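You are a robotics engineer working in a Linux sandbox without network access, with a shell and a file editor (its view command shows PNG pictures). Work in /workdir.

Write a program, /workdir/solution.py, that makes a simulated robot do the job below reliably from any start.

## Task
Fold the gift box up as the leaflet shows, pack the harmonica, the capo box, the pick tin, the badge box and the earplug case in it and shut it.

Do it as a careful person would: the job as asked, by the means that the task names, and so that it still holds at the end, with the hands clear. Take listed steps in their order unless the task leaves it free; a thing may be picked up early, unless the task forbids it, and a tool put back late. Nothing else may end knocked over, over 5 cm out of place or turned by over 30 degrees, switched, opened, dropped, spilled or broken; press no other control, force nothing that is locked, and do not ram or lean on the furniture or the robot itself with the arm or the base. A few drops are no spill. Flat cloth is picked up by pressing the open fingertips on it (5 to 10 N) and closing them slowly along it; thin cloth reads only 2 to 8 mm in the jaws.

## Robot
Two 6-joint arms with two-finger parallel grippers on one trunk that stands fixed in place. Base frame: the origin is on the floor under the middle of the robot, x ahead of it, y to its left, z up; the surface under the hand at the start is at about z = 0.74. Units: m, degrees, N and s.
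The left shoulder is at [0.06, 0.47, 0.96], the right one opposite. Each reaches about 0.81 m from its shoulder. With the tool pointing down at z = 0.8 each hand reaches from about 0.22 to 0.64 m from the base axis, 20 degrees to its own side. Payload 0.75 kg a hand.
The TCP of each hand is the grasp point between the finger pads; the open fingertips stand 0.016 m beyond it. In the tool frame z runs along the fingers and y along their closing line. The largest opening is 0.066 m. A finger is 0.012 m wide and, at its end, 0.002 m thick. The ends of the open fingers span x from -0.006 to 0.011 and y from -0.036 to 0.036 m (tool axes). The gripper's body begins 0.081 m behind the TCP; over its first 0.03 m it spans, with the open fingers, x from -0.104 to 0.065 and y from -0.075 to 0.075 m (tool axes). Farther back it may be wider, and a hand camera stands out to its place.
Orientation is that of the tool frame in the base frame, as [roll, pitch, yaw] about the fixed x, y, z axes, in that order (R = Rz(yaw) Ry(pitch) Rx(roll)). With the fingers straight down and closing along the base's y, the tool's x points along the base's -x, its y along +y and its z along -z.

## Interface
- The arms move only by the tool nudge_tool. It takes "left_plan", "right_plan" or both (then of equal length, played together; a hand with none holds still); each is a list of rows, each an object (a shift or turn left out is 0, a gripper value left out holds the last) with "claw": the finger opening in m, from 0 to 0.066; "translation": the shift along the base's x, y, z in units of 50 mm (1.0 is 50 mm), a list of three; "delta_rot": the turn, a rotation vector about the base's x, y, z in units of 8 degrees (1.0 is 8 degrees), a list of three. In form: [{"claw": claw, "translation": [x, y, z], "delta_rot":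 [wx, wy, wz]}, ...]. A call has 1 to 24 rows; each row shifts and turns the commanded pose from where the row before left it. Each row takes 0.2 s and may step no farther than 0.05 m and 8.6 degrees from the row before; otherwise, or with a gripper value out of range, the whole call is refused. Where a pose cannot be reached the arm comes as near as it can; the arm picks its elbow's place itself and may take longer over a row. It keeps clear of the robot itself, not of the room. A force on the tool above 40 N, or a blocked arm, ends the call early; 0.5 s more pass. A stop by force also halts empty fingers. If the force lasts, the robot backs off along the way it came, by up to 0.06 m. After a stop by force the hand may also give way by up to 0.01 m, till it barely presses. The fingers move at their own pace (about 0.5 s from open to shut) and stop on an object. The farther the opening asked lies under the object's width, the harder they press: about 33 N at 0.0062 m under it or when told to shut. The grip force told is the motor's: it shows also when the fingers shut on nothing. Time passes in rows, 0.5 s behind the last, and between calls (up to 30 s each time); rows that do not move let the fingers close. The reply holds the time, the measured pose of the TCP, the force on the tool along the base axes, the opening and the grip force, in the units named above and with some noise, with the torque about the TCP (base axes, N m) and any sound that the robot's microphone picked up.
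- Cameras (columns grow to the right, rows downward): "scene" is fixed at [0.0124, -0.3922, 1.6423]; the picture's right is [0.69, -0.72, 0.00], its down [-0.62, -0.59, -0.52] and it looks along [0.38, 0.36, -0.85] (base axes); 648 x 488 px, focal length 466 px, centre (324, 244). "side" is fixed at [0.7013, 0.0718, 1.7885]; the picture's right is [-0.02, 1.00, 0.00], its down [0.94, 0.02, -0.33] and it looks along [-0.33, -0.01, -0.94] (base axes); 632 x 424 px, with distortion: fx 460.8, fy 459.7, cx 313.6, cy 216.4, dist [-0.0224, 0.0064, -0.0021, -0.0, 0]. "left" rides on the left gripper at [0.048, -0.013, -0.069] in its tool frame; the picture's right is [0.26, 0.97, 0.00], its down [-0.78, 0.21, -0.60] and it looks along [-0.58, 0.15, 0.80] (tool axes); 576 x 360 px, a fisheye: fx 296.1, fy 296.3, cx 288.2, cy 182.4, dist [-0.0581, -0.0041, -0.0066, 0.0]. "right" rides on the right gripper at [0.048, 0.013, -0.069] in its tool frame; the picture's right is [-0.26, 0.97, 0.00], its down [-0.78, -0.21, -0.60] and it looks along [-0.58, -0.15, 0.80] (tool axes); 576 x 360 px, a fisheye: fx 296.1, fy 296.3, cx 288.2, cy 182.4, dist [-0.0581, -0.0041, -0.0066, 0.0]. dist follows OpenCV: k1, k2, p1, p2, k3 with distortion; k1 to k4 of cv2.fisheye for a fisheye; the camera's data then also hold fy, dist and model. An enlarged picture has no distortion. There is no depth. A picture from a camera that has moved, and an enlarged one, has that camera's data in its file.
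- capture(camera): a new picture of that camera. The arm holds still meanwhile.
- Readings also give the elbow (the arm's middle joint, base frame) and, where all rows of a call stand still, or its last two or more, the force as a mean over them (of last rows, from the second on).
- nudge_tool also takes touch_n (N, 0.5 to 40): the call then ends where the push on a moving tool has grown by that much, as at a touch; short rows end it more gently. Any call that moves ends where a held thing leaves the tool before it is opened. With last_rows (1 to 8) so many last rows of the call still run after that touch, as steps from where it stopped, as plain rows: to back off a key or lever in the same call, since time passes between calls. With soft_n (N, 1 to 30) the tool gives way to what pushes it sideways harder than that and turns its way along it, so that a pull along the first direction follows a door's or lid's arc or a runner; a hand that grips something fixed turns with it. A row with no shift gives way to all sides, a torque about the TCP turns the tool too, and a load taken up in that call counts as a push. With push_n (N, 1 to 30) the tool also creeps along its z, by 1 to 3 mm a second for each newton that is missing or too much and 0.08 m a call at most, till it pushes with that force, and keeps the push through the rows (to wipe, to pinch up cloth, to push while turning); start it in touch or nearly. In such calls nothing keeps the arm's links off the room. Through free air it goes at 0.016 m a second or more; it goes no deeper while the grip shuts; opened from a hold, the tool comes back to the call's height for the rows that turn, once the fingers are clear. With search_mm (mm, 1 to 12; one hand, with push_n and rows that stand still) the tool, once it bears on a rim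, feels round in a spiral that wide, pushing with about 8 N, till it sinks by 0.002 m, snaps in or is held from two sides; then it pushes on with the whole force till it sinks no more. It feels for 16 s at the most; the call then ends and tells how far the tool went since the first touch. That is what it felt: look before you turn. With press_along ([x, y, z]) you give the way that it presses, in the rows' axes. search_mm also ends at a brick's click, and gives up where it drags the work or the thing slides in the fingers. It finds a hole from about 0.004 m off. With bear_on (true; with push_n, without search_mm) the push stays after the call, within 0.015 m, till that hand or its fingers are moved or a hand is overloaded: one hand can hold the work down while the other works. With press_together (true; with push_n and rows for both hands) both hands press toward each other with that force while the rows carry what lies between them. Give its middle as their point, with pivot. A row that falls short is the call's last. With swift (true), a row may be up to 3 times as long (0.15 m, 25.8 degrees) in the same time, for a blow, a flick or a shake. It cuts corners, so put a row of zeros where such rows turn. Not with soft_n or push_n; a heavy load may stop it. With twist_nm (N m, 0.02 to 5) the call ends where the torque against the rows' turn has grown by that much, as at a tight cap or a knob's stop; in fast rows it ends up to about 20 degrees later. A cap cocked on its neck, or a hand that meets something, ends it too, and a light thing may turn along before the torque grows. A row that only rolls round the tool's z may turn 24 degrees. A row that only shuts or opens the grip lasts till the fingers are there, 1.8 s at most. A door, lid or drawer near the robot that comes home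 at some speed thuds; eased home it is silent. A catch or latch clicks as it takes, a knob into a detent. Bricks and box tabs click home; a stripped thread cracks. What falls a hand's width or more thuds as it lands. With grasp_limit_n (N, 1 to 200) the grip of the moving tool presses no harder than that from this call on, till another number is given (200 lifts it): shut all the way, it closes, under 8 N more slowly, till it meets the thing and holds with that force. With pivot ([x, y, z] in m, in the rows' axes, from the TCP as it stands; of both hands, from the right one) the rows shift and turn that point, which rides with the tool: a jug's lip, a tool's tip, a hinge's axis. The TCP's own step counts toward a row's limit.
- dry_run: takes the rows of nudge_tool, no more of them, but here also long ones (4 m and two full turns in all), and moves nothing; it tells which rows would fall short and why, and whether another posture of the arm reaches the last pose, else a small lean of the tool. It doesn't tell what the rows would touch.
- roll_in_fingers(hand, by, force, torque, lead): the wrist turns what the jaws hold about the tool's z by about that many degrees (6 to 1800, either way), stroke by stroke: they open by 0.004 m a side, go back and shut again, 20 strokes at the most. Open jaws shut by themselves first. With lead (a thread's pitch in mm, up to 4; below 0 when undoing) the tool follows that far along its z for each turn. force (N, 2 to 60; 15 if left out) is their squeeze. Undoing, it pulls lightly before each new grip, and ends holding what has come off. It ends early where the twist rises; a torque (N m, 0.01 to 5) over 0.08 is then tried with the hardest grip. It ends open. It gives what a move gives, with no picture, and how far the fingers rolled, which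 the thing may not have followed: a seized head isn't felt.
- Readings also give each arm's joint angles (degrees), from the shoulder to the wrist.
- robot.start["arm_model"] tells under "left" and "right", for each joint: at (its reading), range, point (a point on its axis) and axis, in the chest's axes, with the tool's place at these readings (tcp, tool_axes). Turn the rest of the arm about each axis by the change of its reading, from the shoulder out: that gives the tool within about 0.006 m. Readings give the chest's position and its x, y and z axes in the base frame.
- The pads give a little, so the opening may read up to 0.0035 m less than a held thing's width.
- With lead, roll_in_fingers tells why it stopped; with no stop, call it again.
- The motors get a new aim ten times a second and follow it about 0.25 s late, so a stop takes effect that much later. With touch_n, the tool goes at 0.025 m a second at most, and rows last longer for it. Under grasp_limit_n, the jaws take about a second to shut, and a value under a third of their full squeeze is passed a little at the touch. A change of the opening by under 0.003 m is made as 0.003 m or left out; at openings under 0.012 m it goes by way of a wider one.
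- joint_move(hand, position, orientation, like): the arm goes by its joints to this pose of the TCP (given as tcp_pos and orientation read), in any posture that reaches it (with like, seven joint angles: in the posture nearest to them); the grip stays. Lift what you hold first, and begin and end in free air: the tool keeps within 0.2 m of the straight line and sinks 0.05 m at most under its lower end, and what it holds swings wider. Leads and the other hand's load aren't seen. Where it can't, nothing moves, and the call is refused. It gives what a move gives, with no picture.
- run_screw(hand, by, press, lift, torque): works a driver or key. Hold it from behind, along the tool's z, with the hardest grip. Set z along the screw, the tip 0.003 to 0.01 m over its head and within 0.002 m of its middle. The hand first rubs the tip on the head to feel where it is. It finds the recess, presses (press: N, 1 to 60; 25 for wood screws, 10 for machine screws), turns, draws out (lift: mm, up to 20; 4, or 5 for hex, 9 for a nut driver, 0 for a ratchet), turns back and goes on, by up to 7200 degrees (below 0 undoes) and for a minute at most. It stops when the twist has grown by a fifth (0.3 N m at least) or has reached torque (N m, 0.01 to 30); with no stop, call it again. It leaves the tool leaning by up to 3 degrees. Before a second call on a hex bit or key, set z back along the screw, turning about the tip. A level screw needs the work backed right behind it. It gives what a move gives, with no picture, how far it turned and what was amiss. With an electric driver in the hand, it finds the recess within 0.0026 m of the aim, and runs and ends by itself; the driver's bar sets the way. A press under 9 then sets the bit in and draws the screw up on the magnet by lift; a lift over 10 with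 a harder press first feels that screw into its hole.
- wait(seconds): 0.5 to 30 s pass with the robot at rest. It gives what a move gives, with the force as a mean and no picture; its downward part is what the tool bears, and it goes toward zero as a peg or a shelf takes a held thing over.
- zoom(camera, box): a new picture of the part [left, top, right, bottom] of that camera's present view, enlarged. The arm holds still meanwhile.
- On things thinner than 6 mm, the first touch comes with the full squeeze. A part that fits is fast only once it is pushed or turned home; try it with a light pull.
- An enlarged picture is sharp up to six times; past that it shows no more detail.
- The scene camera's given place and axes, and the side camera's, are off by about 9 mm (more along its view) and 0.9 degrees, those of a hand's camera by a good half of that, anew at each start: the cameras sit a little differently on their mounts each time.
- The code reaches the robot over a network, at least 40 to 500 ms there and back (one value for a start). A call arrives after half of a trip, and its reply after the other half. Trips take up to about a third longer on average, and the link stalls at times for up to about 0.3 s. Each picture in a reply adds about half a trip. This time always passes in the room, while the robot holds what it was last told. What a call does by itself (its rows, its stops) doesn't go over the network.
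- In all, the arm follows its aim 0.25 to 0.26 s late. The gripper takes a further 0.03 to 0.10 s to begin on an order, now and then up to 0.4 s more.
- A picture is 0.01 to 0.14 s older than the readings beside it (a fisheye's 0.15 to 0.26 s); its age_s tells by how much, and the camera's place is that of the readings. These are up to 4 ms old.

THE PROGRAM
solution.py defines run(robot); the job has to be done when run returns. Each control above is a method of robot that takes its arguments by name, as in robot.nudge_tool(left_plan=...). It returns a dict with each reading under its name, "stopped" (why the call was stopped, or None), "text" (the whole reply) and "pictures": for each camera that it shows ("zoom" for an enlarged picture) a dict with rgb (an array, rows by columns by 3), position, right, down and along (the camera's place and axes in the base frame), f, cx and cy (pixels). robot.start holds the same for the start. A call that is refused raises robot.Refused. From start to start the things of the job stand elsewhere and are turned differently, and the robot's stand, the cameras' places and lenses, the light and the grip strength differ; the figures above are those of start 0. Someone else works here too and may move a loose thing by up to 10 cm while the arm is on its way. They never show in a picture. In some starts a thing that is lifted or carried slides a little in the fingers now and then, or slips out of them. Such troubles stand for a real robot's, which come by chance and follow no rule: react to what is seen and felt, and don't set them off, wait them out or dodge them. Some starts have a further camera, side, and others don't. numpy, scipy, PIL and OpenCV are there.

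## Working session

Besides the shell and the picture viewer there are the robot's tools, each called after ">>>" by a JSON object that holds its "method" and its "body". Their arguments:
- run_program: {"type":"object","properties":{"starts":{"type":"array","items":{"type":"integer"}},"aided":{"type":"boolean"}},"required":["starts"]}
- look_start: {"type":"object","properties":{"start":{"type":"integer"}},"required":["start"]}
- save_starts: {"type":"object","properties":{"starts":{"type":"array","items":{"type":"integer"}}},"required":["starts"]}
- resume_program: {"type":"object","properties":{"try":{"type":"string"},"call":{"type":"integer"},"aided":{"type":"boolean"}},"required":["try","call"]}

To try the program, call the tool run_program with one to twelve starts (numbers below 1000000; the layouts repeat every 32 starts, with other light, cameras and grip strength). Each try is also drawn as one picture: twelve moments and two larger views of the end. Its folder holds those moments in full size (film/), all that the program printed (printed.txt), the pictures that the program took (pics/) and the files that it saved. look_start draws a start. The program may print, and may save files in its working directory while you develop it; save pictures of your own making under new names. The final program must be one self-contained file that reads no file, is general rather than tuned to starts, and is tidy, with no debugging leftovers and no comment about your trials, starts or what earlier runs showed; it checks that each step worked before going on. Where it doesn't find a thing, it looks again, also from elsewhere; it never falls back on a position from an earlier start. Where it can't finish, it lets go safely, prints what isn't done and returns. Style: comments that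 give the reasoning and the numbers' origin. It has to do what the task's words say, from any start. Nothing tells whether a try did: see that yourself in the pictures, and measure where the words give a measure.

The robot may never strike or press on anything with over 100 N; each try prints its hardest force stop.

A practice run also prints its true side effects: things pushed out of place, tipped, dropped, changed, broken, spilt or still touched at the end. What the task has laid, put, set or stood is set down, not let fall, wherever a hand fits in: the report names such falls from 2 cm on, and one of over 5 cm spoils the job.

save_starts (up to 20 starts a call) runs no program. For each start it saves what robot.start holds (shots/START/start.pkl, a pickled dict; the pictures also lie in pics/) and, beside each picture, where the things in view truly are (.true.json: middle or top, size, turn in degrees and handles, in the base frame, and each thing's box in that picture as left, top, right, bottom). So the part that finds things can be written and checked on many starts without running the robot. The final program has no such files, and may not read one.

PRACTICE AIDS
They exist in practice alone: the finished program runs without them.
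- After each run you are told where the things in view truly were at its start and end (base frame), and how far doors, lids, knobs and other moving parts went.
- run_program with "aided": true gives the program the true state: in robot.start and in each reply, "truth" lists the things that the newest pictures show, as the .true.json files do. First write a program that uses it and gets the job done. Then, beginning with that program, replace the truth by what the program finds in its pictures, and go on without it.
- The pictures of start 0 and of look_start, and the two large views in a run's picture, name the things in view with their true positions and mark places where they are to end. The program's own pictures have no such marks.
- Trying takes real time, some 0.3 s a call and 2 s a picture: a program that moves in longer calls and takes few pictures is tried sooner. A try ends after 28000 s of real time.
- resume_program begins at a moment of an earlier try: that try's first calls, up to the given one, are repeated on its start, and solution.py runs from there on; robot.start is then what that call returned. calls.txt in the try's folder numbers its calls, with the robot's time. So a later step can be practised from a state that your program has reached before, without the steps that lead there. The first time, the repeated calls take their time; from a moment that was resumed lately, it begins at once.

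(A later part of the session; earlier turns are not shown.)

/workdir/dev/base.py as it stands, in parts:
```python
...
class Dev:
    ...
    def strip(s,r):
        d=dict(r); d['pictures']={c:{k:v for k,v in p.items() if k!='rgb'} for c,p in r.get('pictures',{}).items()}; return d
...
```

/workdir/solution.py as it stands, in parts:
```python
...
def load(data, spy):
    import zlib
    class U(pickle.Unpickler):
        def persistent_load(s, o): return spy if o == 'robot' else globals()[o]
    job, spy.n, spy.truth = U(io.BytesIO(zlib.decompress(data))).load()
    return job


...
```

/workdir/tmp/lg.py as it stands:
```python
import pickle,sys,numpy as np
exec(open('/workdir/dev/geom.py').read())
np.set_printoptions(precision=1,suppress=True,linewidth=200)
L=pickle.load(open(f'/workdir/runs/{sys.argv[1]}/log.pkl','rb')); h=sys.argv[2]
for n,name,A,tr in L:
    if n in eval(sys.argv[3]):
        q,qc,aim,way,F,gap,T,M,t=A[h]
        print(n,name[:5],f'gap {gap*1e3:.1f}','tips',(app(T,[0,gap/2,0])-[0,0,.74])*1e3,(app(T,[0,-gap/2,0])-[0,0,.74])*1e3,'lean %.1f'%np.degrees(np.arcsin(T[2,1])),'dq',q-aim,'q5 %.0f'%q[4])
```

```bash
cd /workdir && cat > dev/forces.py <<'E'
import sys,glob,pickle,numpy as np,collections
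np.set_printoptions(precision=0,suppress=True,linewidth=200)
S=collections.defaultdict(list)
for d in sorted(sum((glob.glob('/workdir/runs/%03d_start*'%int(a)) for a in sys.argv[1:]),[])):
    try: L=pickle.load(open(d+'/log.pkl','rb'))
    except Exception: continue
    for r in L:
        if r['name']!='nudge_tool': continue
        st=[s for s in r['stack'] if s.split(':')[0] not in('line','push','lean_to','claw','go','rise','settle')]
        key=' '.join(s for s in st[:4] if s.split(':')[0] not in ('run','action') or s is st[0])
        for h in r.get('hands') or []:
            S[key].append((np.linalg.norm(r['F'][h]),d.split('start')[1],r['n'],any('force on the tool' in t for t in r['text'])))
for k,v in sorted(S.items(),key=lambda kv:-max(x[0] for x in kv[1])-100*any(x[3] for x in kv[1]))[:40]:
    f=np.array([x[0] for x in v]); m=max(v)
    print(f'{k:75s} n{len(v):3d} med {np.median(f):3.0f} p90 {np.percentile(f,90):3.0f} max {f.max():3.0f} @{m[1]}:{m[2]}', [f'{x[1]}:{x[2]}' for x in v if x[3]] or '')
E
python3 dev/forces.py 70; grep -n "" runs/070_start26/solution.py | sed -n '1195,1215p'
```

```text
land:1192 crease:1226 raise_sides:1755                                      n 11 med  33 p90  38 max  38 @0:236 ['26:224', '26:239']
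press_home:1397 roll_front_wall:1787                                        n 14 med  26 p90  33 max  37 @3:416 ['16:426']
back_off:983 roll_front_wall:1787                                           n 15 med   8 p90  17 max  31 @26:455 ['0:469', '26:461']
strokes:1203 crease:1226 raise_sides:1753                                   n 37 med  21 p90  23 max  25 @16:217 ['30:185']
hold:1021 roll_front_wall:1787                                              n 18 med  18 p90  23 max  24 @2:443 ['26:456']
strokes:1206 crease:1226 raise_sides:1753                                   n 37 med  16 p90  20 max  23 @3:207 ['16:201', '26:181']
strokes:1217 crease:1226 raise_sides:1751                                   n 23 med  18 p90  21 max  22 @1:216 ['2:191']
action:1246 overbend:1266 raise_sides:1761                                  n 31 med  23 p90  29 max  37 @30:321 
land:1192 crease:1226 fold_wings_and_flap:1809                              n  9 med  34 p90  36 max  36 @0:584 
roll:1367 roll_front_wall:1787                                              n 10 med  26 p90  35 max  36 @1:476 
strokes:1206 crease:1226 raise_sides:1755                                   n 46 med  29 p90  31 max  35 @26:308 
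land:1192 crease:1226 raise_sides:1751                                      n 10 med  34 p90  35 max  35 @0:126 
land:1192 crease:1226 fold_wings_and_flap:1811                              n  8 med  33 p90  34 max  35 @1:615 
land:1192 crease:1226 fold_wings_and_flap:1812                              n  9 med  32 p90  34 max  34 @0:689 
strokes:1204 crease:1226 fold_wings_and_flap:1812                           n 31 med  25 p90  28 max  34 @16:618 
land:1192 crease:1226 raise_sides:1753                                      n  9 med  31 p90  34 max  34 @1:250 
strokes:1206 crease:1226 fold_wings_and_flap:1809                           n 31 med  29 p90  33 max  34 @16:512 
action:1252 overbend:1266 raise_sides:1761                                  n101 med  17 p90  29 max  34 @20:309 
strokes:1206 crease:1226 fold_wings_and_flap:1812                           n 31 med  28 p90  32 max  33 @16:613 
strokes:1206 crease:1226 raise_sides:1751                                   n 32 med  25 p90  30 max  33 @0:138 
calibrate_arms:1108 find_all:1726                                           n112 med  15 p90  22 max  32 @20:14 
press_home:1387 roll_front_wall:1787                                        n  7 med  27 p90  31 max  32 @20:417 
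strokes:1204 crease:1226 raise_sides:1753                                   n 37 med  26 p90  29 max  32 @0:215 
drag:1046 slide:1064 raise_sides:1750                                       n 26 med  19 p90  25 max  32 @3:125 
hold:1024 drag:1041 slide:1064 fold_wings_and_flap:1810                     n 14 med  19 p90  21 max  32 @20:526 
press_home:1378 roll_front_wall:1787                                        n 10 med  25 p90  31 max  31 @1:477 
action:1245 overbend:1266 raise_sides:1761                                  n 34 med   9 p90  26 max  31 @0:368 
strokes:1204 crease:1226 fold_wings_and_flap:1811                           n 29 med  27 p90  30 max  31 @16:578 
strokes:1204 crease:1226 raise_sides:1755                                   n 46 med  24 p90  29 max  31 @30:257 
draw_back:978 back_off:983 roll_front_wall:1787                             n 10 med  10 p90  29 max  30 @0:468 
land:1197 crease:1226 fold_wings_and_flap:1811                              n 18 med  25 p90  28 max  30 @2:661 
land:1197 crease:1226 raise_sides:1753                                      n 20 med  24 p90  28 max  30 @0:201 
strokes:1204 crease:1226 fold_wings_and_flap:1809                           n 33 med  25 p90  29 max  30 @0:594 
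strokes:1214 crease:1226 raise_sides:1753                                   n 33 med  22 p90  25 max  29 @0:224 
view_of:1553 seek:1585 bring:1688 pack:1848                                 n117 med  15 p90  23 max  29 @0:853 
strokes:1204 crease:1226 raise_sides:1751                                   n 33 med  24 p90  28 max  29 @1:212 
drag:1047 slide:1064 raise_sides:1752                                       n 16 med  24 p90  27 max  29 @3:186 
strokes:1213 crease:1226 raise_sides:1751                                   n 22 med  14 p90  19 max  29 @0:139 
drag:1047 slide:1064 fold_wings_and_flap:1808                               n 14 med  22 p90  26 max  29 @0:549 
hold:1022 drag:1041 slide:1064 fold_wings_and_flap:1810                     n 14 med  12 p90  20 max  28 @20:525 
1195:                    wrong = np.degrees((drop + np.diff(heights())[0]) / spread)
1196:                    if abs(wrong) > 0.2:
1197:                        lean_to(spread, (stance[0] - wrong, 1))
1198:                print(name, f'drop {drop:.1f} got {-np.diff(heights())[0]:.1f}', end='; ')  # DEV
1199:
1200:        def strokes():
1201:            for _ in range(5):
1202:                flat = self.box.angle[name] < 8
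1203:                self.claw(arm, width - 13 if flat or slightly else 0, limit=8)  # more than 8 N would buckle the panel
1204:                lean_to(arm.gap, (stance[0], 1))
1205:                if arm.gap > 6:
1206:                    lean_to(arm.gap, *([(18, 1.5), (29, 2)] if flat else [(18, 3), (42 if slightly else 45, 3)]))
1207:                if arm.gap < (width - 10 if flat else 1.2):
1208:                    return  # the finger has slipped over the edge
1209:                self.box.angle[name] = 11 if flat else 58 if arm.gap < 25 else self.box.angle[name] + 7
1210:                if arm.gap < 30:
1211:                    lean_to(arm.gap, (10, 5), force=-3 * UP)
1212:                else:
1213:                    self.push(arm, 3, rows=2)
1214:                lean_to(spread, (1, 5))
1215:                if self.box.angle[name] >= least:
```

```bash
cd /workdir && cat dev/creases.py; python3 dev/creases.py 070 | cut -c1-200
```

```text
import sys,glob,pickle,numpy as np
for a in sys.argv[1:]:
  for d in sorted(glob.glob(f'/workdir/runs/{a}*')):
    L=pickle.load(open(d+'/log.pkl','rb')); print(d[14:]); line=''; hands=[]; A={}
    for r in L:
        st=[s.split(':')[0] for s in r['stack']]; hands=r.get('hands') or hands; A.update(r.get('angles',{}))
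        if 'crease' not in st: continue
        if 'strokes' in st:
            g=r['arms'][hands[0]]['gap']; line+=(' c' if 'claw' in st else ',')+f'{g:.0f}'+('!' if r['text'] else '')
        if 'bent' in st and 'fit' in r:
            print('  ',r['n'],r['fit'].split(' ',0)[0].split(']')[-1].split(')')[0][5:].strip()+')',line); line=''
070_start0
   157 near side:56(55)  c57,57,54,41,66,66 c51,51,49,49,66,66 c46,46,44,41,66,66 c42,32,25,2,66
   192 far side:5(5)  c52,52,41
   229 far side:57(57)  c54,54,52,49,66,66 c51,51,49,48,66,66 c45,45,42,42,66,66 c40,28,20,4,66
   266 inner:1(0)  c56,56,55,44,65,65 c41,39,38,39,65,65 c42,38,36,38,65,65 c41,39,37,38,65
   303 inner:28(25)  c55,55,54,53,64,64 c55,55,53,53,64,64 c54,54,51,46,65,65 c47,46,46,45,65
   319 inner:35(30)  c49,48,45,40,65
   576 near wing:3(3)  c52,52,32
   615 near wing:58(56)  c51,51,49,39,58,58 c43,43,41,40,58,57 c38,37,34,33,58,58 c31,19,20,5,58
   651 far wing:8(8)  c49,49,33
   681 far wing:58(58)  c49,49,41,41,58,58 c40,40,38,37,58,58 c36,23,17,4,58
   700 flap:9(10)  c50,50,34
   730 flap:68(66)  c50,50,42,37,58,58 c39,39,37,32,58,58 c35,23,6,2,58
070_start1
   189 near side:0(0)  c58,58,40
   226 near side:61(60)  c59,59,52,41,66,66 c53,53,49,45,66,66 c46,46,44,39,66,66 c41,31,20,2,66
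   261 far side:11(11)  c57,57,41
   289 far side:58(58)  c57,57,49,49,66,66 c47,47,44,44,66,66 c41,30,18,4,66
   325 inner:34(33)  c55,55,54,53,64,64 c55,55,53,40,65,66 c49,48,47,47,65,66 c45,44,43,42,66
   590 near wing:71(70)  c51,51,48,38,58,58 c48,48,41,41,58,58 c39,39,36,34,58,58 c33,20,25,2,58,58 c12,7,2,2,59
   626 far wing:0(0)  c51,51,31
   666 far wing:60(60)  c49,49,46,33,58,58 c46,45,41,41,58,58 c39,38,36,35,58,58 c33,22,15,3,58
   685 flap:6(6)  c50,50,34
   724 flap:58(56)  c50,50,46,34,58,58 c42,41,40,40,58,58 c37,37,36,34,58,58 c31,23,20,2,58
070_start16
   165 near side:61(60)  c57,57,52,42,66,66 c51,51,49,44,66,66 c46,46,43,38,66,66 c41,28,18,3,66
   210 far side:14(14)  c58,57,54,41,66,66 c50,50,47!
   238 far side:58(58)  c57,57,49,49,66,66 c46,45,43,41,66,66 c41,32,19,3,66
   275 inner:33(31)  c54,54,53,41,65,65 c52,52,50,47,65,65 c48,48,47,46,65,64 c45,45,44,42,65
   537 near wing:54(52)  c52,52,49,33,58,57 c43,43,41,41,58,58 c39,39,37,33,59,59 c35,20,26,3,59,59 c8,3,3,58
   593 far wing:59(59)  c49,49,45,32,57,57 c43,42,41,41,58,58 c40,39,36,35,58,58 c34,18,16,3,58
   633 flap:63(61)  c50,50,48,32,58,58 c42,42,42,42,58,58 c39,39,38,35,58,58 c36,24,13,3,59
070_start2
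   170 near side:8(7)  c60,60,40
   199 near side:29(30)  c57,57,54,42,66,66 c50,49,47,45,66,65!
   226 near side:53(52)  c50,50,42,37,66,66 c38,29,26,9,66,66 c14,2,2,66
   286 far side:57(57)  c58,58,56,43,66,66 c51,51,49,49,66,66 c46,46,45,44,66,66 c42,41,37,36,66,66 c36,26,20,4,66
   319 inner:24(23)  c54,54,53,53,65,65 c55,55,53,52,65,65 c53,53,50,45!
   344 inner:39(38)  c52,52,46,40,65,65 c43,43,40,38!
   595 near wing:5(6)  c51,51,32
   634 near wing:58(57)  c50,50,48,47,57,57 c47,47,42,39,58,58 c36,36,33,32,58,58 c31,20,18,2,58
   690 far wing:65(66)  c49,49,47,34,58,58 c46,45,41,41,58,58 c39,38,36,36,58,58 c36,23,8,3,58
   729 flap:59(57)  c50,50,48,34,58,58 c44,44,42,40,58,58 c38,38,36,36,58,58 c34,26,16,2,58
070_start20
   170 near side:63(61)  c59,59,56,47,66,66 c56,55,49,45,66,66 c46,46,43,40,66,66 c41,28,13,2,66
   224 far side:59(59)  c58,58,55,42,66,66 c50,50,49,49,66,66 c46,46,44,43,66,66 c41,30,20,2,66
   260 inner:30(27)  c56,56,54,53,65,65 c53,53,51,39,64,65 c49,49,48,48,66,66 c46,46,45,44,66
   279 inner:35(32)  c48,48,44,40!
   519 near wing:61(60)  c52,52,48,34,58,58 c46,46,42,39,58,58 c37,37,35,32,58,59 c34,25,12,4,58
   575 far wing:61(60)  c50,50,47,34,58,58 c43,42,41,41,58,58 c40,39,36,35,58,58 c34,14,14,3,58
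   595 flap:6(7)  c49,49,34
   635 flap:69(66)  c50,49,46,32,58,58 c42,42,40,39,58,58 c38,38,36,30,58,58 c33,26,6,3,58
070_start26
   146 near side:55(55)  c59,59,56,41,66,66 c51,50,49,48,66,66 c45,44,42,42,66,66 c40,28,22,5,66
   189 far side:16(15)  c59,59,56,42,66,66 c50,50,51!
   217 far side:56(56)  c55,55,49,49,66,66 c46,46,44,43,66,66 c41,36,23,4,66
   232 inner:2(0) 
   247 inner:1(0) 
   281 inner:10(7)  c57,57,56,54,65,66 c55,55,40,41,64,64 c56,56,54,40!
   315 inner:47(38)  c55,55,52,52,64,65 c51,51,48,48,64,64 c46,46,41,41,64,64 c42,38,36,37,64
   592 near wing:55(53)  c51,51,49,35,58,58 c42,42,42,42,58,58 c38,38,37,36,58,58 c34,25,26,3,58,58 c6,2,3,58
   649 far wing:61(61)  c49,48,46,46,58,58 c43,43,41,41,58,58 c38,38,36,36,58,58 c35,24,15,3,59
   693 flap:59(58)  c50,49,48,37,58,58 c40,40,40,40,58,58 c40,40,38,37,58,58 c36,35,32,29,58,58 c27,12,18,3,58
070_start3
   177 near side:59(58)  c58,58,55,42,66,66 c54,54,49,46,64,64 c46,46,43,38,66,66 c41,33,38,38,66,66 c34,24,17,4,66
   232 far side:57(57)  c56,56,54,40,66,66 c51,50,50,50,66,66 c47,46,44,44,66,66 c42,34,20,4,66
   269 inner:32(32)  c55,55,54,53,65,65 c55,54,52,40,65,65 c50,50,48,47,65,65 c46,45,44,41,64
   500 near wing:25(26)  c51,51,37,31,58,58 c48,48,44,40!
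   524 near wing:64(63)  c46,46,38,34,58,58 c33,25,11,3,58
   580 far wing:58(59)  c50,50,48,32,58,58 c43,43,41,41,58,58 c40,39,37,37,58,58 c36,30,16,4,58
   618 flap:62(61)  c48,48,46,33,58,57 c42,42,41,42,58,58 c39,39,37,37,58,58 c35,27,12,3,58
070_start30
   140 near side:65(0)  c58,58,40
   200 far side:59(60)  c58,57,54,41,66,66 c51,51,49,49,66,66 c46,46,43,43,66,66 c48!,51,51,51,66,66 c39,27,18,3,66
   237 inner:15(4)  c57,57,55,40,64,65 c55,55,39,40,65,65 c58,58,39,40,64,64 c58,58,53,40,65
   265 inner:29(17)  c54,54,53,53,65,65 c53,52,51,46,66,66 c51,50,49,46,65
   284 inner:34(24)  c50,50,47,42!
```

```bash
cd /workdir && python3 lg.py 070:3 52 116 | cut -c1-220; python3 lg.py 070:3 784 825 | cut -c1-220
```

```text
/workdir/runs/070_start3 1 825
52 survey/view_of  <gift 484 -29 741 18 0>  | badge box 0.68 [619.  231.5] off [5.  3.5] 0 | earplug case 0.91 [510.  374.8] off [4.  2.8] -64
53 view_of/park l[-73 474 242] e[0 -0 0] g66  
54 view_of/go r[-108 -266 90] e[1 0 -2] g66  
55 view_of/wait  
56 seek/view_of   | harmonica 0.82 [ 499.3 -302. ] off [4.3 0. ] 1
57 go/claw r[-107 -266 90] e[2 1 -2] g49  
58 carry/go r[-75 -266 34] e[-0 -2 0] g49  
59 carry/settle r[-76 -265 31] e[-2 -1 -2] g49  
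60 carry/settle r[-75 -264 32] e[-0 -0 -1] g49  
61 bring/carry r[-76 -264 8] e[-1 -0 -1] g49  
62 carry/claw r[-74 -263 7] e[0 1 -1] g27  
63 carry/go r[-97 -403 46] e[1 -1 -0] g27  <harm 517 -441 789 0 0> 
64 bring/carry r[-97 -402 22] e[0 -1 0] g27  <harm 517 -440 765 0 0> 
65 bring/carry r[-97 -402 10] e[1 -0 1] g27  <harm 518 -440 753 -1 0> 
66 carry/claw r[-97 -402 9] e[1 -0 -1] g35  <harm 518 -439 750 -1 0> 
67 bring/carry r[-95 -403 53] e[3 -1 2] g35  
68 go/claw r[-95 -403 55] e[3 -1 4] g66  
69 view_of/go r[-131 -394 91] e[2 -1 -0] g66  
70 view_of/wait  
71 seek/view_of   | harmonica 0.85 [ 523.3 -439. ] off [5.3 0. ] 1
72 view_of/go r[-238 -339 92] e[-1 -0 1] g66  
73 view_of/wait  
74 seek/view_of   | capo box 0.92 [ 403.8 -418. ] off [5.8 0. ] 0
75 go/claw r[-239 -338 92] e[-2 1 0] g58  
76 carry/go r[-203 -345 31] e[-2 -1 -3] g58  
77 carry/settle r[-200 -344 33] e[1 1 -0] g58  
78 bring/carry r[-202 -346 6] e[-0 -2 -3] g58  
79 carry/settle r[-201 -346 8] e[1 -1 -0] g58  
80 carry/settle r[-202 -343 8] e[-1 1 -0] g58  
81 carry/claw r[-203 -343 9] e[-2 1 0] g35  
82 carry/go r[-213 -365 44] e[-1 -1 -2] g35  <capo 394 -441 785 0 0> 
83 bring/carry r[-212 -365 21] e[-0 -0 0] g35  <capo 395 -440 763 0 0> 
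84 bring/carry r[-212 -364 9] e[-0 0 -1] g35  <capo 395 -440 750 0 1> 
85 carry/claw r[-212 -365 8] e[-0 -1 -1] g44  
86 bring/carry r[-210 -366 52] e[2 -1 0] g44  
87 go/claw r[-209 -366 53] e[3 -1 2] g66  
88 view_of/go r[-245 -355 91] e[1 1 -0] g66  
89 view_of/wait  
90 seek/view_of   | capo box 0.91 [ 401.  -440.5] off [ 6.  -0.5] 0
91 view_of/park r[-323 -284 240] e[-1 1 -1] g66  
92 view_of/go l[174 235 92] e[0 1 4] g66  
93 view_of/wait  
94 seek/view_of   | badge box 0.88 [615.8 231.5] off [1.8 3.5] 0
95 go/claw l[174 234 92] e[1 0 4] g0  
96 pull/go l[204 207 40] e[2 1 2] g0  <badg 681 226 749 77 0> 
97 pull/settle l[206 208 39] e[3 2 1] g0  
98 pull/settle l[203 208 36] e[-0 1 -1] g0  
99 bring/pull l[204 206 23] e[1 0 1] g0  
100 pull/push l[203 207 17] e[-0 1 -5] g0  
101 bring/pull l[175 230 13] e[40 -18 -9] g0   left hand out of reach, approached as far as the arm can: row 5 (row 5: the arm can't take that pose from this posture; short by 0.009 m and 0.0 degrees)
102 back_off/push l[176 230 14] e[0 -0 1] g0  
103 back_off/draw_back l[166 238 30] e[1 -1 1] g0  
104 back_off/draw_back l[153 250 48] e[-0 -0 0] g0  
105 back_off/rise l[152 250 87] e[-2 -1 -0] g0  
106 go/claw l[152 249 88] e[-1 -1 0] g66  
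107 view_of/go l[167 233 89] e[-2 -2 1] g66  
108 view_of/wait  
109 seek/view_of   | badge box 0.88 [682.8 228.8] off [1.8 2.8] -1
110 view_of/go l[214 221 72] e[-3 -2 -3] g66  
111 view_of/wait  
112 seek/view_of   | badge box 0.88 [682.  229.5] off [1.  3.5] 0
113 make_room/park l[-78 473 240] e[-4 -3 -2] g66  
114 make_room/go r[-0 -129 133] e[-0 1 3] g66  
115 make_room/wait  
116 make_room  fit 1.00 moved [ 0.1 -1.3] off [ 3.7 -0.3] 0.2 
/workdir/runs/070_start3 1 825
784 seek/view_of near front ear:90 near side:89 top:90 front:90 inner:89 back:42 far back ear:90 far side:90 far front ear:90 <gift 372 -19 741 0 0> fit 0.79 moved [ 0.6 -1.3] off [3.5 0.6] 0.2  | pick tin 0.65 [427.  -3
785 view_of/park r[-112 -380 239] e[-5 1 -2] g66 near wing:90 flap:75 far wing:95 
786 view_of/go l[251 270 77] e[1 1 2] g66  
787 view_of/wait  
788 seek/view_of   | badge box 0.87 [682.  228.8] off [1.  2.8] 0
789 go/claw l[252 270 77] e[2 0 3] g0  
790 pull/go l[309 247 42] e[2 0 5] g0  <work 875 520 760 -86 0> 
791 pull/settle l[312 246 43] e[4 -0 6] g0  
792 pull/settle l[305 247 35] e[-2 1 -2] g0  
793 bring/pull l[308 246 23] e[1 -0 1] g0  <work 875 520 800 -95 0> 
794 pull/push l[308 246 21] e[1 -0 -1] g0  
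795 bring/pull l[229 276 14] e[-4 0 -9] g0 near back ear:86 <badg 659 235 749 77 0> 
796 pull/rise l[234 277 49] e[1 2 -3] g0  
797 go/claw l[232 276 51] e[-0 0 -2] g66  
798 view_of/go l[198 289 90] e[1 -0 2] g66  
799 view_of/wait  
800 seek/view_of   | badge box 0.86 [661.  238.3] off [2.  3.3] 0
801 view_of/go l[236 276 79] e[1 0 -0] g66  
802 view_of/wait  
803 seek/view_of   | badge box 0.82 [660.3 238. ] off [1.3 3. ] 0
804 go/claw l[237 275 79] e[3 -1 0] g0  
805 pull/go l[287 255 40] e[2 0 3] g0  <work 875 520 760 -86 0> 
806 pull/settle l[288 256 39] e[3 0 2] g0  
807 pull/settle l[287 257 37] e[1 1 -0] g0  
808 bring/pull l[287 255 25] e[2 -0 3] g0  <work 875 520 800 -95 0> 
809 pull/push l[287 256 21] e[1 0 -1] g0  
810 back_off/push l[288 254 23] e[2 -2 0] g0  
811 back_off/draw_back l[274 261 35] e[1 0 -3] g0  <work 875 520 760 -86 0> 
812 back_off/draw_back l[257 265 56] e[-0 -2 -0] g0  <work 875 520 800 -95 0> 
813 back_off/rise l[255 267 96] e[-2 1 -0] g0  
814 go/claw l[256 266 98] e[-2 -0 2] g66  
815 view_of/go l[233 276 83] e[-1 1 4] g66  
816 view_of/wait  
817 seek/view_of   | badge box 0.83 [658.8 238.8] off [0.8 2.8] 0
818 go/claw l[233 276 83] e[-1 0 4] g0  
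819 pull/go l[282 256 40] e[-2 -0 3] g0  <work 875 520 760 -86 0> 
820 pull/settle l[283 256 37] e[-1 -1 -0] g0  
821 bring/pull l[283 256 22] e[-1 0 -1] g0  <work 875 520 800 -95 0> 
822 pull/push l[284 256 21] e[0 -0 -1] g0  
823 bring/pull l[204 286 15] e[-6 1 -7] g0  <badg 643 243 749 78 0> 
824 pull/rise l[210 284 53] e[1 -1 0] g0  
825 go/claw l[210 285 53] e[1 -1 1] g66  
```

View /workdir/runs/070_start3/film.png

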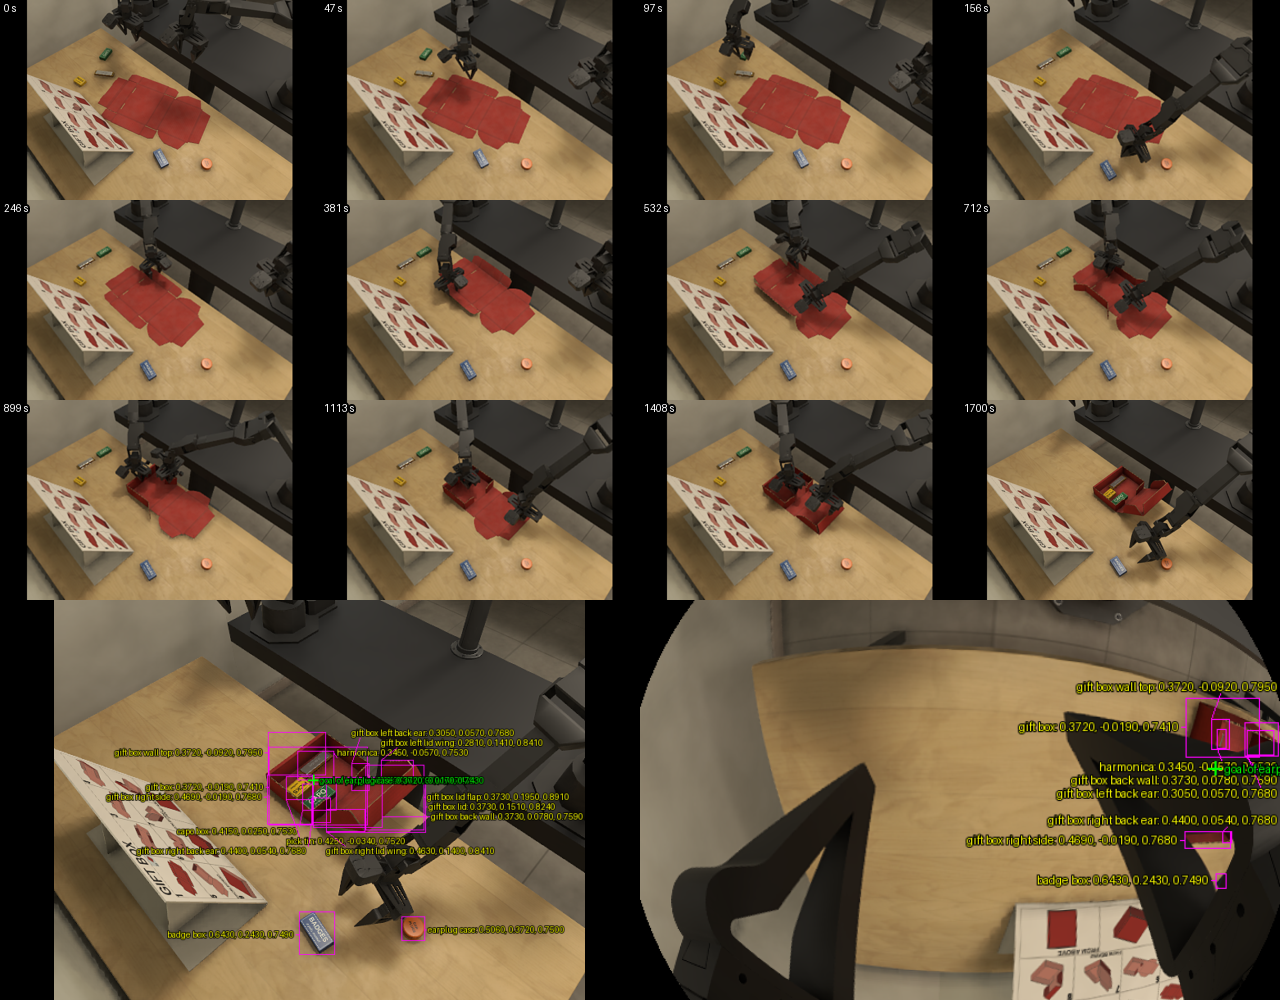

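```bash
cd /workdir && for s in 0 2 16 26 1 20; do python3 lg.py 070:$s 50 1100 | grep -E "pull|runs|<capo|<harm" | grep -A1 -E "pull" | cut -c1-160; echo; done; python3 lg.py 070:2 830 871 | cut -c1-200
```

```text
857 pull/go r[313 -275 39] e[3 2 2] g0  
858 pull/settle r[314 -277 39] e[4 -0 2] g0  
859 pull/settle r[310 -276 35] e[0 1 -2] g0  
860 bring/pull r[314 -276 28] e[4 1 6] g0  
861 pull/push r[315 -275 28] e[5 2 6] g0  <capo 687 -290 750 118 0> 
862 bring/pull r[238 -298 26] e[5 -0 4] g0  <capo 611 -312 750 117 0> 
863 pull/rise r[233 -298 50] e[0 -1 -2] g0  <capo 608 -314 750 119 0> 
875 carry/claw r[229 -305 7] e[-3 -5 1] g37  <capo 605 -317 750 122 0> 

835 pull/go r[254 -281 39] e[2 -1 1] g0  
836 pull/settle r[256 -281 40] e[4 -1 2] g0  
837 pull/settle r[251 -282 35] e[-1 -2 -3] g0  
838 bring/pull r[254 -280 25] e[2 0 2] g0  
839 pull/push r[255 -279 24] e[3 1 1] g0  
840 bring/pull r[232 -285 24] e[57 19 1] g0  <harm 606 -298 750 -75 0>  right hand out of reach, approached as far as the arm can: row 3 (row 3: the arm can't t
842 back_off/draw_back r[215 -290 29] e[-5 -2 -9] g0  <harm 598 -301 750 -73 0> 

742 pull/go r[284 -353 41] e[-0 0 2] g0  
743 pull/settle r[286 -352 41] e[2 1 2] g0  
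744 pull/settle r[283 -353 36] e[-2 -0 -3] g0  
745 bring/pull r[286 -352 28] e[2 2 4] g0  
746 pull/push r[285 -353 24] e[1 0 -0] g0  
747 bring/pull r[204 -366 24] e[-1 -1 0] g0  <harm 587 -372 750 85 0> 
748 pull/rise r[205 -365 54] e[-1 0 0] g0  
758 carry/go r[-33 -43 71] e[-2 -3 -2] g26  <harm 339 -56 815 -178 15> 

824 pull/go r[332 -316 44] e[4 -1 6] g0  
825 pull/settle r[332 -315 43] e[4 0 4] g0  
826 pull/settle r[328 -318 37] e[-0 -2 -1] g0  
827 bring/pull r[332 -317 29] e[4 -1 6] g0  
828 pull/push r[331 -316 25] e[3 -0 1] g0  
829 bring/pull r[252 -332 25] e[3 0 2] g0  <capo 632 -339 750 78 0> 
830 pull/rise r[249 -331 48] e[-1 1 -5] g0  
840 carry/claw r[245 -329 5] e[-2 2 -2] g37  <capo 627 -339 750 76 0> 



/workdir/runs/070_start2 1 1010
830 raise_back_wall/raised far back ear:92 near back ear:86 far side:90 near front ear:90 inner:90 top:90 front:90 near side:89 far front ear:90 <gift 371 -15 741 0 0> fit 0.69 moved [ -8.4 -10.1] off
831 view_of/go r[217 -294 90] e[1 -2 3] g66 far wing:96 flap:76 near wing:89 
832 view_of/wait  
833 seek/view_of   | harmonica 0.79 [ 629.8 -292.5] off [ 2.8 -0.5] -1
834 go/claw r[217 -294 90] e[1 -2 3] g0  
835 pull/go r[254 -281 39] e[2 -1 1] g0  
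836 pull/settle r[256 -281 40] e[4 -1 2] g0  
837 pull/settle r[251 -282 35] e[-1 -2 -3] g0  
838 bring/pull r[254 -280 25] e[2 0 2] g0  
839 pull/push r[255 -279 24] e[3 1 1] g0  
840 bring/pull r[232 -285 24] e[57 19 1] g0  <harm 606 -298 750 -75 0>  right hand out of reach, approached as far as the arm can: row 3 (row 3: the arm can't take that pose from this posture; short b
841 back_off/push r[231 -285 23] e[-2 -0 -0] g0  
842 back_off/draw_back r[215 -290 29] e[-5 -2 -9] g0  <harm 598 -301 750 -73 0> 
843 back_off/draw_back r[203 -296 56] e[-1 -2 -1] g0  
844 back_off/rise r[204 -294 98] e[1 -0 1] g0  
845 go/claw r[205 -294 99] e[1 -0 2] g66  
846 view_of/go r[211 -290 91] e[0 2 4] g66  
847 view_of/wait  
848 seek/view_of   | harmonica 0.85 [ 599.8 -302. ] off [ 1.8 -1. ] 1
849 view_of/go r[187 -299 89] e[0 1 -1] g66  
850 view_of/wait  
851 seek/view_of   | harmonica 0.79 [ 601.3 -302. ] off [ 3.3 -1. ] 1
852 go/claw r[187 -299 89] e[-1 1 -1] g49  
853 carry/go r[223 -287 36] e[-1 2 4] g49  
854 carry/settle r[223 -289 30] e[0 0 -2] g49  
855 carry/settle r[222 -290 30] e[-1 -1 -2] g49  
856 bring/carry r[224 -291 10] e[1 -2 3] g49  
857 carry/settle r[223 -286 7] e[-0 3 0] g49  
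858 carry/settle r[223 -287 6] e[-1 2 -1] g49  
859 carry/claw r[223 -287 6] e[-1 2 -1] g27  <harm 599 -301 750 -84 0> 
860 carry/go r[-28 -39 74] e[3 1 3] g27 back:42 <harm 342 -54 816 -180 21> 
861 carry/wait  
862 bring/carry  fit 0.00 moved [0. 0.] off [ 3.  -1.1] 0.8 
863 bring/carry r[-29 -34 32] e[2 5 4] g27  <harm 341 -49 775 -179 20> 
864 carry/settle r[-31 -40 28] e[-0 -1 0] g27  <harm 339 -55 770 -180 21> 
865 bring/carry r[-32 -41 15] e[-1 -1 -1] g27  <harm 338 -56 758 -179 21> 
866 carry/claw r[-32 -40 14] e[-1 -1 -1] g34  <harm 338 -56 753 -179 0> 
867 bring/carry r[-30 -38 70] e[1 2 -1] g34  
868 go/claw r[-30 -37 71] e[1 2 0] g66  
869 view_of/go r[-51 -70 89] e[0 2 -1] g66  
870 view_of/wait  
871 seek/view_of  fit 0.80 moved [0.1 0.6] off [ 3.1 -0.4] 0.9  | harmonica 0.70 [339.5 -56.7] off [ 1.5 -0.7] -1
```

```bash
cd /workdir && cat > dev/fits.py <<'E'
import sys,glob,pickle,re,numpy as np,collections
np.set_printoptions(precision=1,suppress=True,linewidth=200)
S=collections.defaultdict(list); Q=collections.defaultdict(list)
for d in sorted(sum((glob.glob('/workdir/runs/%03d_start*'%int(a)) for a in sys.argv[1:]),[])):
    try: L=pickle.load(open(d+'/log.pkl','rb'))
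    except Exception: continue
    rows=[]; s0=d.split('start')[1]
    for r in L:
        f=r.get('fit','')
        st=[s.split(':')[0] for s in r['stack']]; st=[s for s in st if s not in('view','capture','locate','bent','action','<lambda>','look')]
        m=re.match(r'fit ([\d.]+) moved \[(.*?)\] (?:off \[(.*?)\] (\S+))?(.*?)(\||$)',f)
        if m:
            off=[float(x) for x in m[3].split()]+[float(m[4])] if m[3] else [np.nan]*3
            errs=[(abs(int(a)-int(b)),n.strip(),a,b) for n,a,b in re.findall(r'([a-z ]+):(-?\d+)\((-?\d+)\)',m[5])]
            rows.append((' '.join(st[:2]),float(m[1]),np.array(off),max(errs,default=(0,'',0,0)),r['n']))
        for name,q in re.findall(r'\| ([a-z ]+) ([\d.]+) \[',f): Q[name,st[1]].append((float(q),s0,r['n']))
    if not rows: continue
    med=np.nanmedian([r[2] for r in rows],0)
    for k,sh,off,e,n in rows: S[k].append((sh,np.nan_to_num(np.linalg.norm((off-med)[:2])),np.nan_to_num(abs(off-med)[2]),e,f'{s0}:{n}'))
for k,v in S.items():
    a=min(v,key=lambda x:x[0]); b=max(v,key=lambda x:x[1]); c=max(v,key=lambda x:x[3][0])
    print(f'{k:38s} n{len(v):3d} share {np.median([x[0] for x in v]):.2f} min {a[0]:.2f}@{a[4]:7s} off {np.median([x[1] for x in v]):.1f} max {b[1]:.1f}@{b[4]:7s} yaw {max(x[2] for x in v):.1f} ang {c[3][1]} {c[3][2]}({c[3][3]})@{c[4]}')
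for k,v in sorted(Q.items()): print(k,len(v),sorted(v)[:5])
E
python3 dev/fits.py 70
```

```text
make_room                              n  8 share 1.00 min 0.99@2:100   off 1.1 max 1.8@20:98   yaw 0.3 ang  0(0)@0:101
seen_there slide                       n 58 share 0.98 min 0.89@0:632   off 0.7 max 2.2@20:536  yaw 0.6 ang near side 50(0)@30:157
land crease                            n 69 share 1.00 min 0.94@20:540  off 1.0 max 4.1@0:195   yaw 0.8 ang near wing -3(56)@0:655
crease raise_sides                     n 40 share 0.99 min 0.96@2:319   off 0.7 max 2.2@0:303   yaw 0.6 ang near side 65(0)@30:140
stands overbend                        n 38 share 0.93 min 0.85@0:774   off 0.6 max 1.6@0:786   yaw 0.7 ang near back ear -22(-39)@16:317
front_ear fold_front_ears              n 14 share 0.94 min 0.87@26:408  off 1.2 max 1.8@20:372  yaw 0.6 ang inner 46(38)@26:396
roll_front_wall                        n 17 share 0.97 min 0.85@26:415  off 1.5 max 4.7@0:446   yaw 0.7 ang top 51(33)@26:467
fold_back_ears                         n  7 share 0.88 min 0.85@1:501   off 2.0 max 5.1@26:504  yaw 1.4 ang near back ear -56(-37)@26:504
back_ear fold_back_ears                n 15 share 0.90 min 0.79@26:526  off 3.1 max 7.9@26:526  yaw 1.7 ang near back ear 74(87)@16:450
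crease fold_wings_and_flap             n 29 share 0.95 min 0.93@0:700   off 0.5 max 1.0@3:580   yaw 0.5 ang near wing -3(56)@0:651
raised raise_back_wall                 n  7 share 0.82 min 0.69@2:830   off 0.8 max 1.8@20:754  yaw 0.8 ang lid 9(-0)@20:754
carry bring                            n 33 share 0.87 min 0.00@0:843   off 1.8 max 7.8@0:878   yaw 2.9 ang  0(0)@0:843
view_of seek                           n 33 share 0.88 min 0.68@16:815  off 1.7 max 4.6@2:892   yaw 1.3 ang  0(0)@0:852
shut                                   n  6 share 0.74 min 0.70@1:948   off 0.8 max 1.4@20:882  yaw 1.3 ang lid -8(-0)@1:948
opening shut                           n 12 share 0.99 min 0.98@0:1013  off 0.5 max 0.9@26:961  yaw 0.4 ang back 89(42)@0:1003
('badge box', 'seek') 28 [(0.56, '30', 97), (0.6, '1', 925), (0.61, '16', 840), (0.64, '20', 855), (0.64, '26', 899)]
('badge box', 'survey') 10 [(0.32, '30', 48), (0.33, '26', 48), (0.68, '3', 52), (0.83, '1', 52), (0.84, '20', 52)]
('capo box', 'seek') 25 [(0.35, '1', 74), (0.72, '26', 852), (0.75, '16', 790), (0.75, '3', 759), (0.76, '2', 892)]
('capo box', 'survey') 8 [(0.78, '20', 48), (0.91, '0', 48), (0.91, '1', 48), (0.92, '2', 56), (0.92, '26', 48)]
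('earplug case', 'seek') 16 [(0.68, '1', 945), (0.68, '20', 879), (0.73, '0', 964), (0.77, '16', 861), (0.77, '2', 961)]
('earplug case', 'survey') 8 [(0.78, '16', 52), (0.88, '30', 52), (0.9, '0', 52), (0.91, '1', 52), (0.91, '2', 52)]
('harmonica', 'seek') 21 [(0.68, '3', 732), (0.7, '2', 871), (0.7, '26', 819), (0.72, '16', 740), (0.72, '16', 769)]
('harmonica', 'survey') 8 [(0.6, '3', 48), (0.64, '1', 48), (0.66, '16', 48), (0.67, '30', 48), (0.72, '2', 48)]
('pick tin', 'seek') 25 [(0.58, '1', 902), (0.61, '26', 876), (0.65, '3', 784), (0.66, '2', 916), (0.67, '20', 831)]
('pick tin', 'survey') 8 [(0.72, '30', 48), (0.88, '3', 48), (0.89, '1', 56), (0.89, '16', 48), (0.89, '26', 48)]
```

```bash
cd /workdir && python3 lg.py 070:16 56 92 | cut -c1-200; python3 lg.py 070:16 423 476 | cut -c1-200
```

```text
/workdir/runs/070_start16 1 911
56 seek/view_of  <gift 462 -79 741 25 0>  | pick tin 0.91 [ 385.8 -331.5] off [ 2.8 -4.5] -1
57 go/claw r[-212 -192 88] e[1 2 -3] g62  
58 carry/go r[-179 -193 33] e[-2 0 -0] g62  
59 carry/settle r[-177 -193 32] e[-0 1 -1] g62  
60 carry/settle r[-176 -194 33] e[1 1 0] g62  
61 bring/carry r[-178 -194 9] e[0 -0 1] g62  
62 carry/claw r[-177 -194 8] e[0 -1 -0] g39  
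63 carry/go r[-201 -236 51] e[0 0 0] g0  <pick 373 -349 749 -143 0>  stopped in row 6 (right hand): the held thing left the tool;
64 carry/wait  
65 back_off/push r[-201 -236 51] e[0 -0 -0] g0  
66 back_off/draw_back r[-194 -236 77] e[7 3 6] g0  
67 back_off/draw_back r[-202 -235 96] e[-1 -0 -0] g0  
68 back_off/rise r[-202 -235 136] e[-1 -0 0] g0  
69 go/claw r[-202 -236 137] e[-1 -1 1] g66  
70 view_of/go r[-241 -230 90] e[-4 -1 -1] g66  
71 view_of/wait  
72 seek/view_of   | pick tin 0.82 [ 375.8 -352. ] off [ 2.8 -3. ] -1
73 go/claw r[-242 -230 89] e[-4 -2 -2] g62  
74 carry/go r[-198 -208 34] e[-3 -1 0] g62  
75 carry/settle r[-198 -208 31] e[-3 -1 -2] g62  
76 carry/settle r[-195 -208 32] e[0 0 -1] g62  
77 bring/carry r[-196 -207 8] e[-1 0 -0] g62  
78 carry/claw r[-197 -207 6] e[-2 0 -2] g39  
79 carry/go r[-228 -291 45] e[-0 -1 -1] g39  <pick 379 -437 787 -180 0> 
80 bring/carry r[-228 -290 22] e[-1 -1 1] g39  <pick 379 -437 765 -180 0> 
81 bring/carry r[-230 -290 8] e[-3 -1 -1] g39  <pick 377 -437 751 -179 0> 
82 carry/claw r[-230 -290 8] e[-3 -1 -1] g48  
83 bring/carry r[-227 -291 52] e[1 -1 1] g48  
84 go/claw r[-227 -291 52] e[1 -1 1] g66  
85 view_of/go r[-263 -279 90] e[-2 -1 -1] g66  
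86 view_of/wait  
87 seek/view_of   | pick tin 0.91 [ 380.5 -440.5] off [ 2.5 -3.5] 0
88 view_of/park r[-314 -209 242] e[-2 -1 0] g66  
89 view_of/go l[44 415 88] e[4 -1 -3] g66  
90 view_of/wait  
91 seek/view_of   | earplug case 0.92 [363.8 298.8] off [10.8 -2.2] 8
92 carry/go l[59 394 32] e[-4 2 -1] g66  
/workdir/runs/070_start16 1 911
423 press_home/claw r[4 -70 17] e[1 3 5] g12 near front ear:90 inner:99 top:80 front:90 near side:89 near back ear:-37 far side:89 far front ear:90 <gift 390 -51 741 2 0>  heard: click, click
424 press_home/push l[-65 -70 59] e[-0 -1 -0] g0  
425 press_home/wait inner:92 top:89 
426 press_home/push l[-66 -69 58] e[0 0 0] g0   stopped in row 3 (left hand): the force on the tool passed i
427 press_home/rise l[-66 -68 71] e[0 0 3] g0  
428 roll_front_wall/press_home l[-92 -10 124] e[3 -1 5] g0  
429 back_off/push r[5 -70 18] e[0 0 0] g12  
430 back_off/claw r[4 -70 19] e[-0 0 1] g35  
431 back_off/draw_back r[9 -69 40] e[-1 1 2] g35  
432 back_off/draw_back r[15 -71 61] e[-0 -1 -0] g35  
433 back_off/rise r[16 -71 101] e[1 -1 -1] g35  
434 fold_back_ears r[2 -72 12] e[-1 -1 -0] g35  
435 fold_back_ears/claw r[2 -73 10] e[-1 -2 -2] g9  <gift 391 -54 743 2 1> 
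436 fold_back_ears/push r[2 -73 10] e[-1 -2 -2] g9  
437 go/claw l[-94 -8 125] e[1 -0 6] g66  
438 fold_back_ears/go l[-0 130 137] e[-0 -0 7] g66 far back ear:-29 
439 fold_back_ears/wait  
440 fold_back_ears  fit 0.90 moved [-1.7 -1.2] off [ 6.2 -4.7] -1.0 near back ear:-37(-37) far back ear:-31(-29)
441 go/claw l[4 131 138] e[1 -1 8] g0  
442 back_ear/go l[-136 85 37] e[2 1 -1] g0  
443 fold_back_ears/back_ear l[-63 54 39] e[3 1 1] g0 near back ear:143 
444 back_ear/wait  
445 fold_back_ears/back_ear l[-69 94 34] e[0 -0 -4] g0 near back ear:87 
446 back_ear/rise l[-67 95 85] e[2 0 -3] g0  
447 go/claw l[-67 95 87] e[3 0 -1] g66  
448 back_ear/go l[2 130 130] e[2 0 0] g66  
449 back_ear/wait  
450 fold_back_ears/back_ear  fit 0.91 moved [-0.7 -0.4] off [ 5.6 -5.1] -0.1 near back ear:74(87)
451 go/claw l[3 130 130] e[2 -0 0] g0  
452 back_ear/go l[-74 105 39] e[0 -1 1] g0  
453 fold_back_ears/back_ear l[-63 53 40] e[3 0 2] g0 near back ear:142 
454 back_ear/wait near back ear:145 
455 fold_back_ears/back_ear l[-70 96 32] e[-0 1 -6] g0 near back ear:87 
456 back_ear/rise l[-68 96 84] e[1 2 -4] g0  
457 go/claw l[-67 95 86] e[2 1 -2] g66  
458 back_ear/go l[1 129 130] e[1 -1 -0] g66  
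459 back_ear/wait  
460 fold_back_ears/back_ear  fit 0.93 moved [-0.5  0.2] off [ 5.1 -3.9] -1.0 near back ear:76(87)
461 go/claw l[2 129 130] e[2 -0 -0] g0  
462 back_ear/go l[122 92 88] e[-21 7 50] g0  
463 back_ear/go l[144 84 40] e[2 -1 2] g0  
464 fold_back_ears/back_ear l[74 48 38] e[0 0 0] g0 far back ear:149 
465 back_ear/wait  
466 fold_back_ears/back_ear l[62 90 33] e[1 0 -5] g0 far back ear:90 
467 back_ear/rise l[63 91 83] e[1 1 -5] g0  
468 go/claw l[63 91 84] e[2 1 -4] g66  
469 back_ear/go l[11 125 123] e[11 -5 -7] g66  
470 back_ear/go l[2 130 130] e[2 0 -0] g66  
471 back_ear/wait  
472 fold_back_ears/back_ear  fit 0.89 moved [2.3 1.8] off [ 7.3 -2.1] -1.3 far back ear:92(90)
473 fold_back_ears/push r[3 -74 9] e[-2 -2 -3] g9  
474 fold_back_ears/claw r[2 -73 9] e[-2 -2 -3] g30  
475 fold_back_ears/rise r[5 -70 83] e[1 1 1] g30  
476 fold_back_ears/park r[-125 -343 244] e[1 0 3] g30  
```

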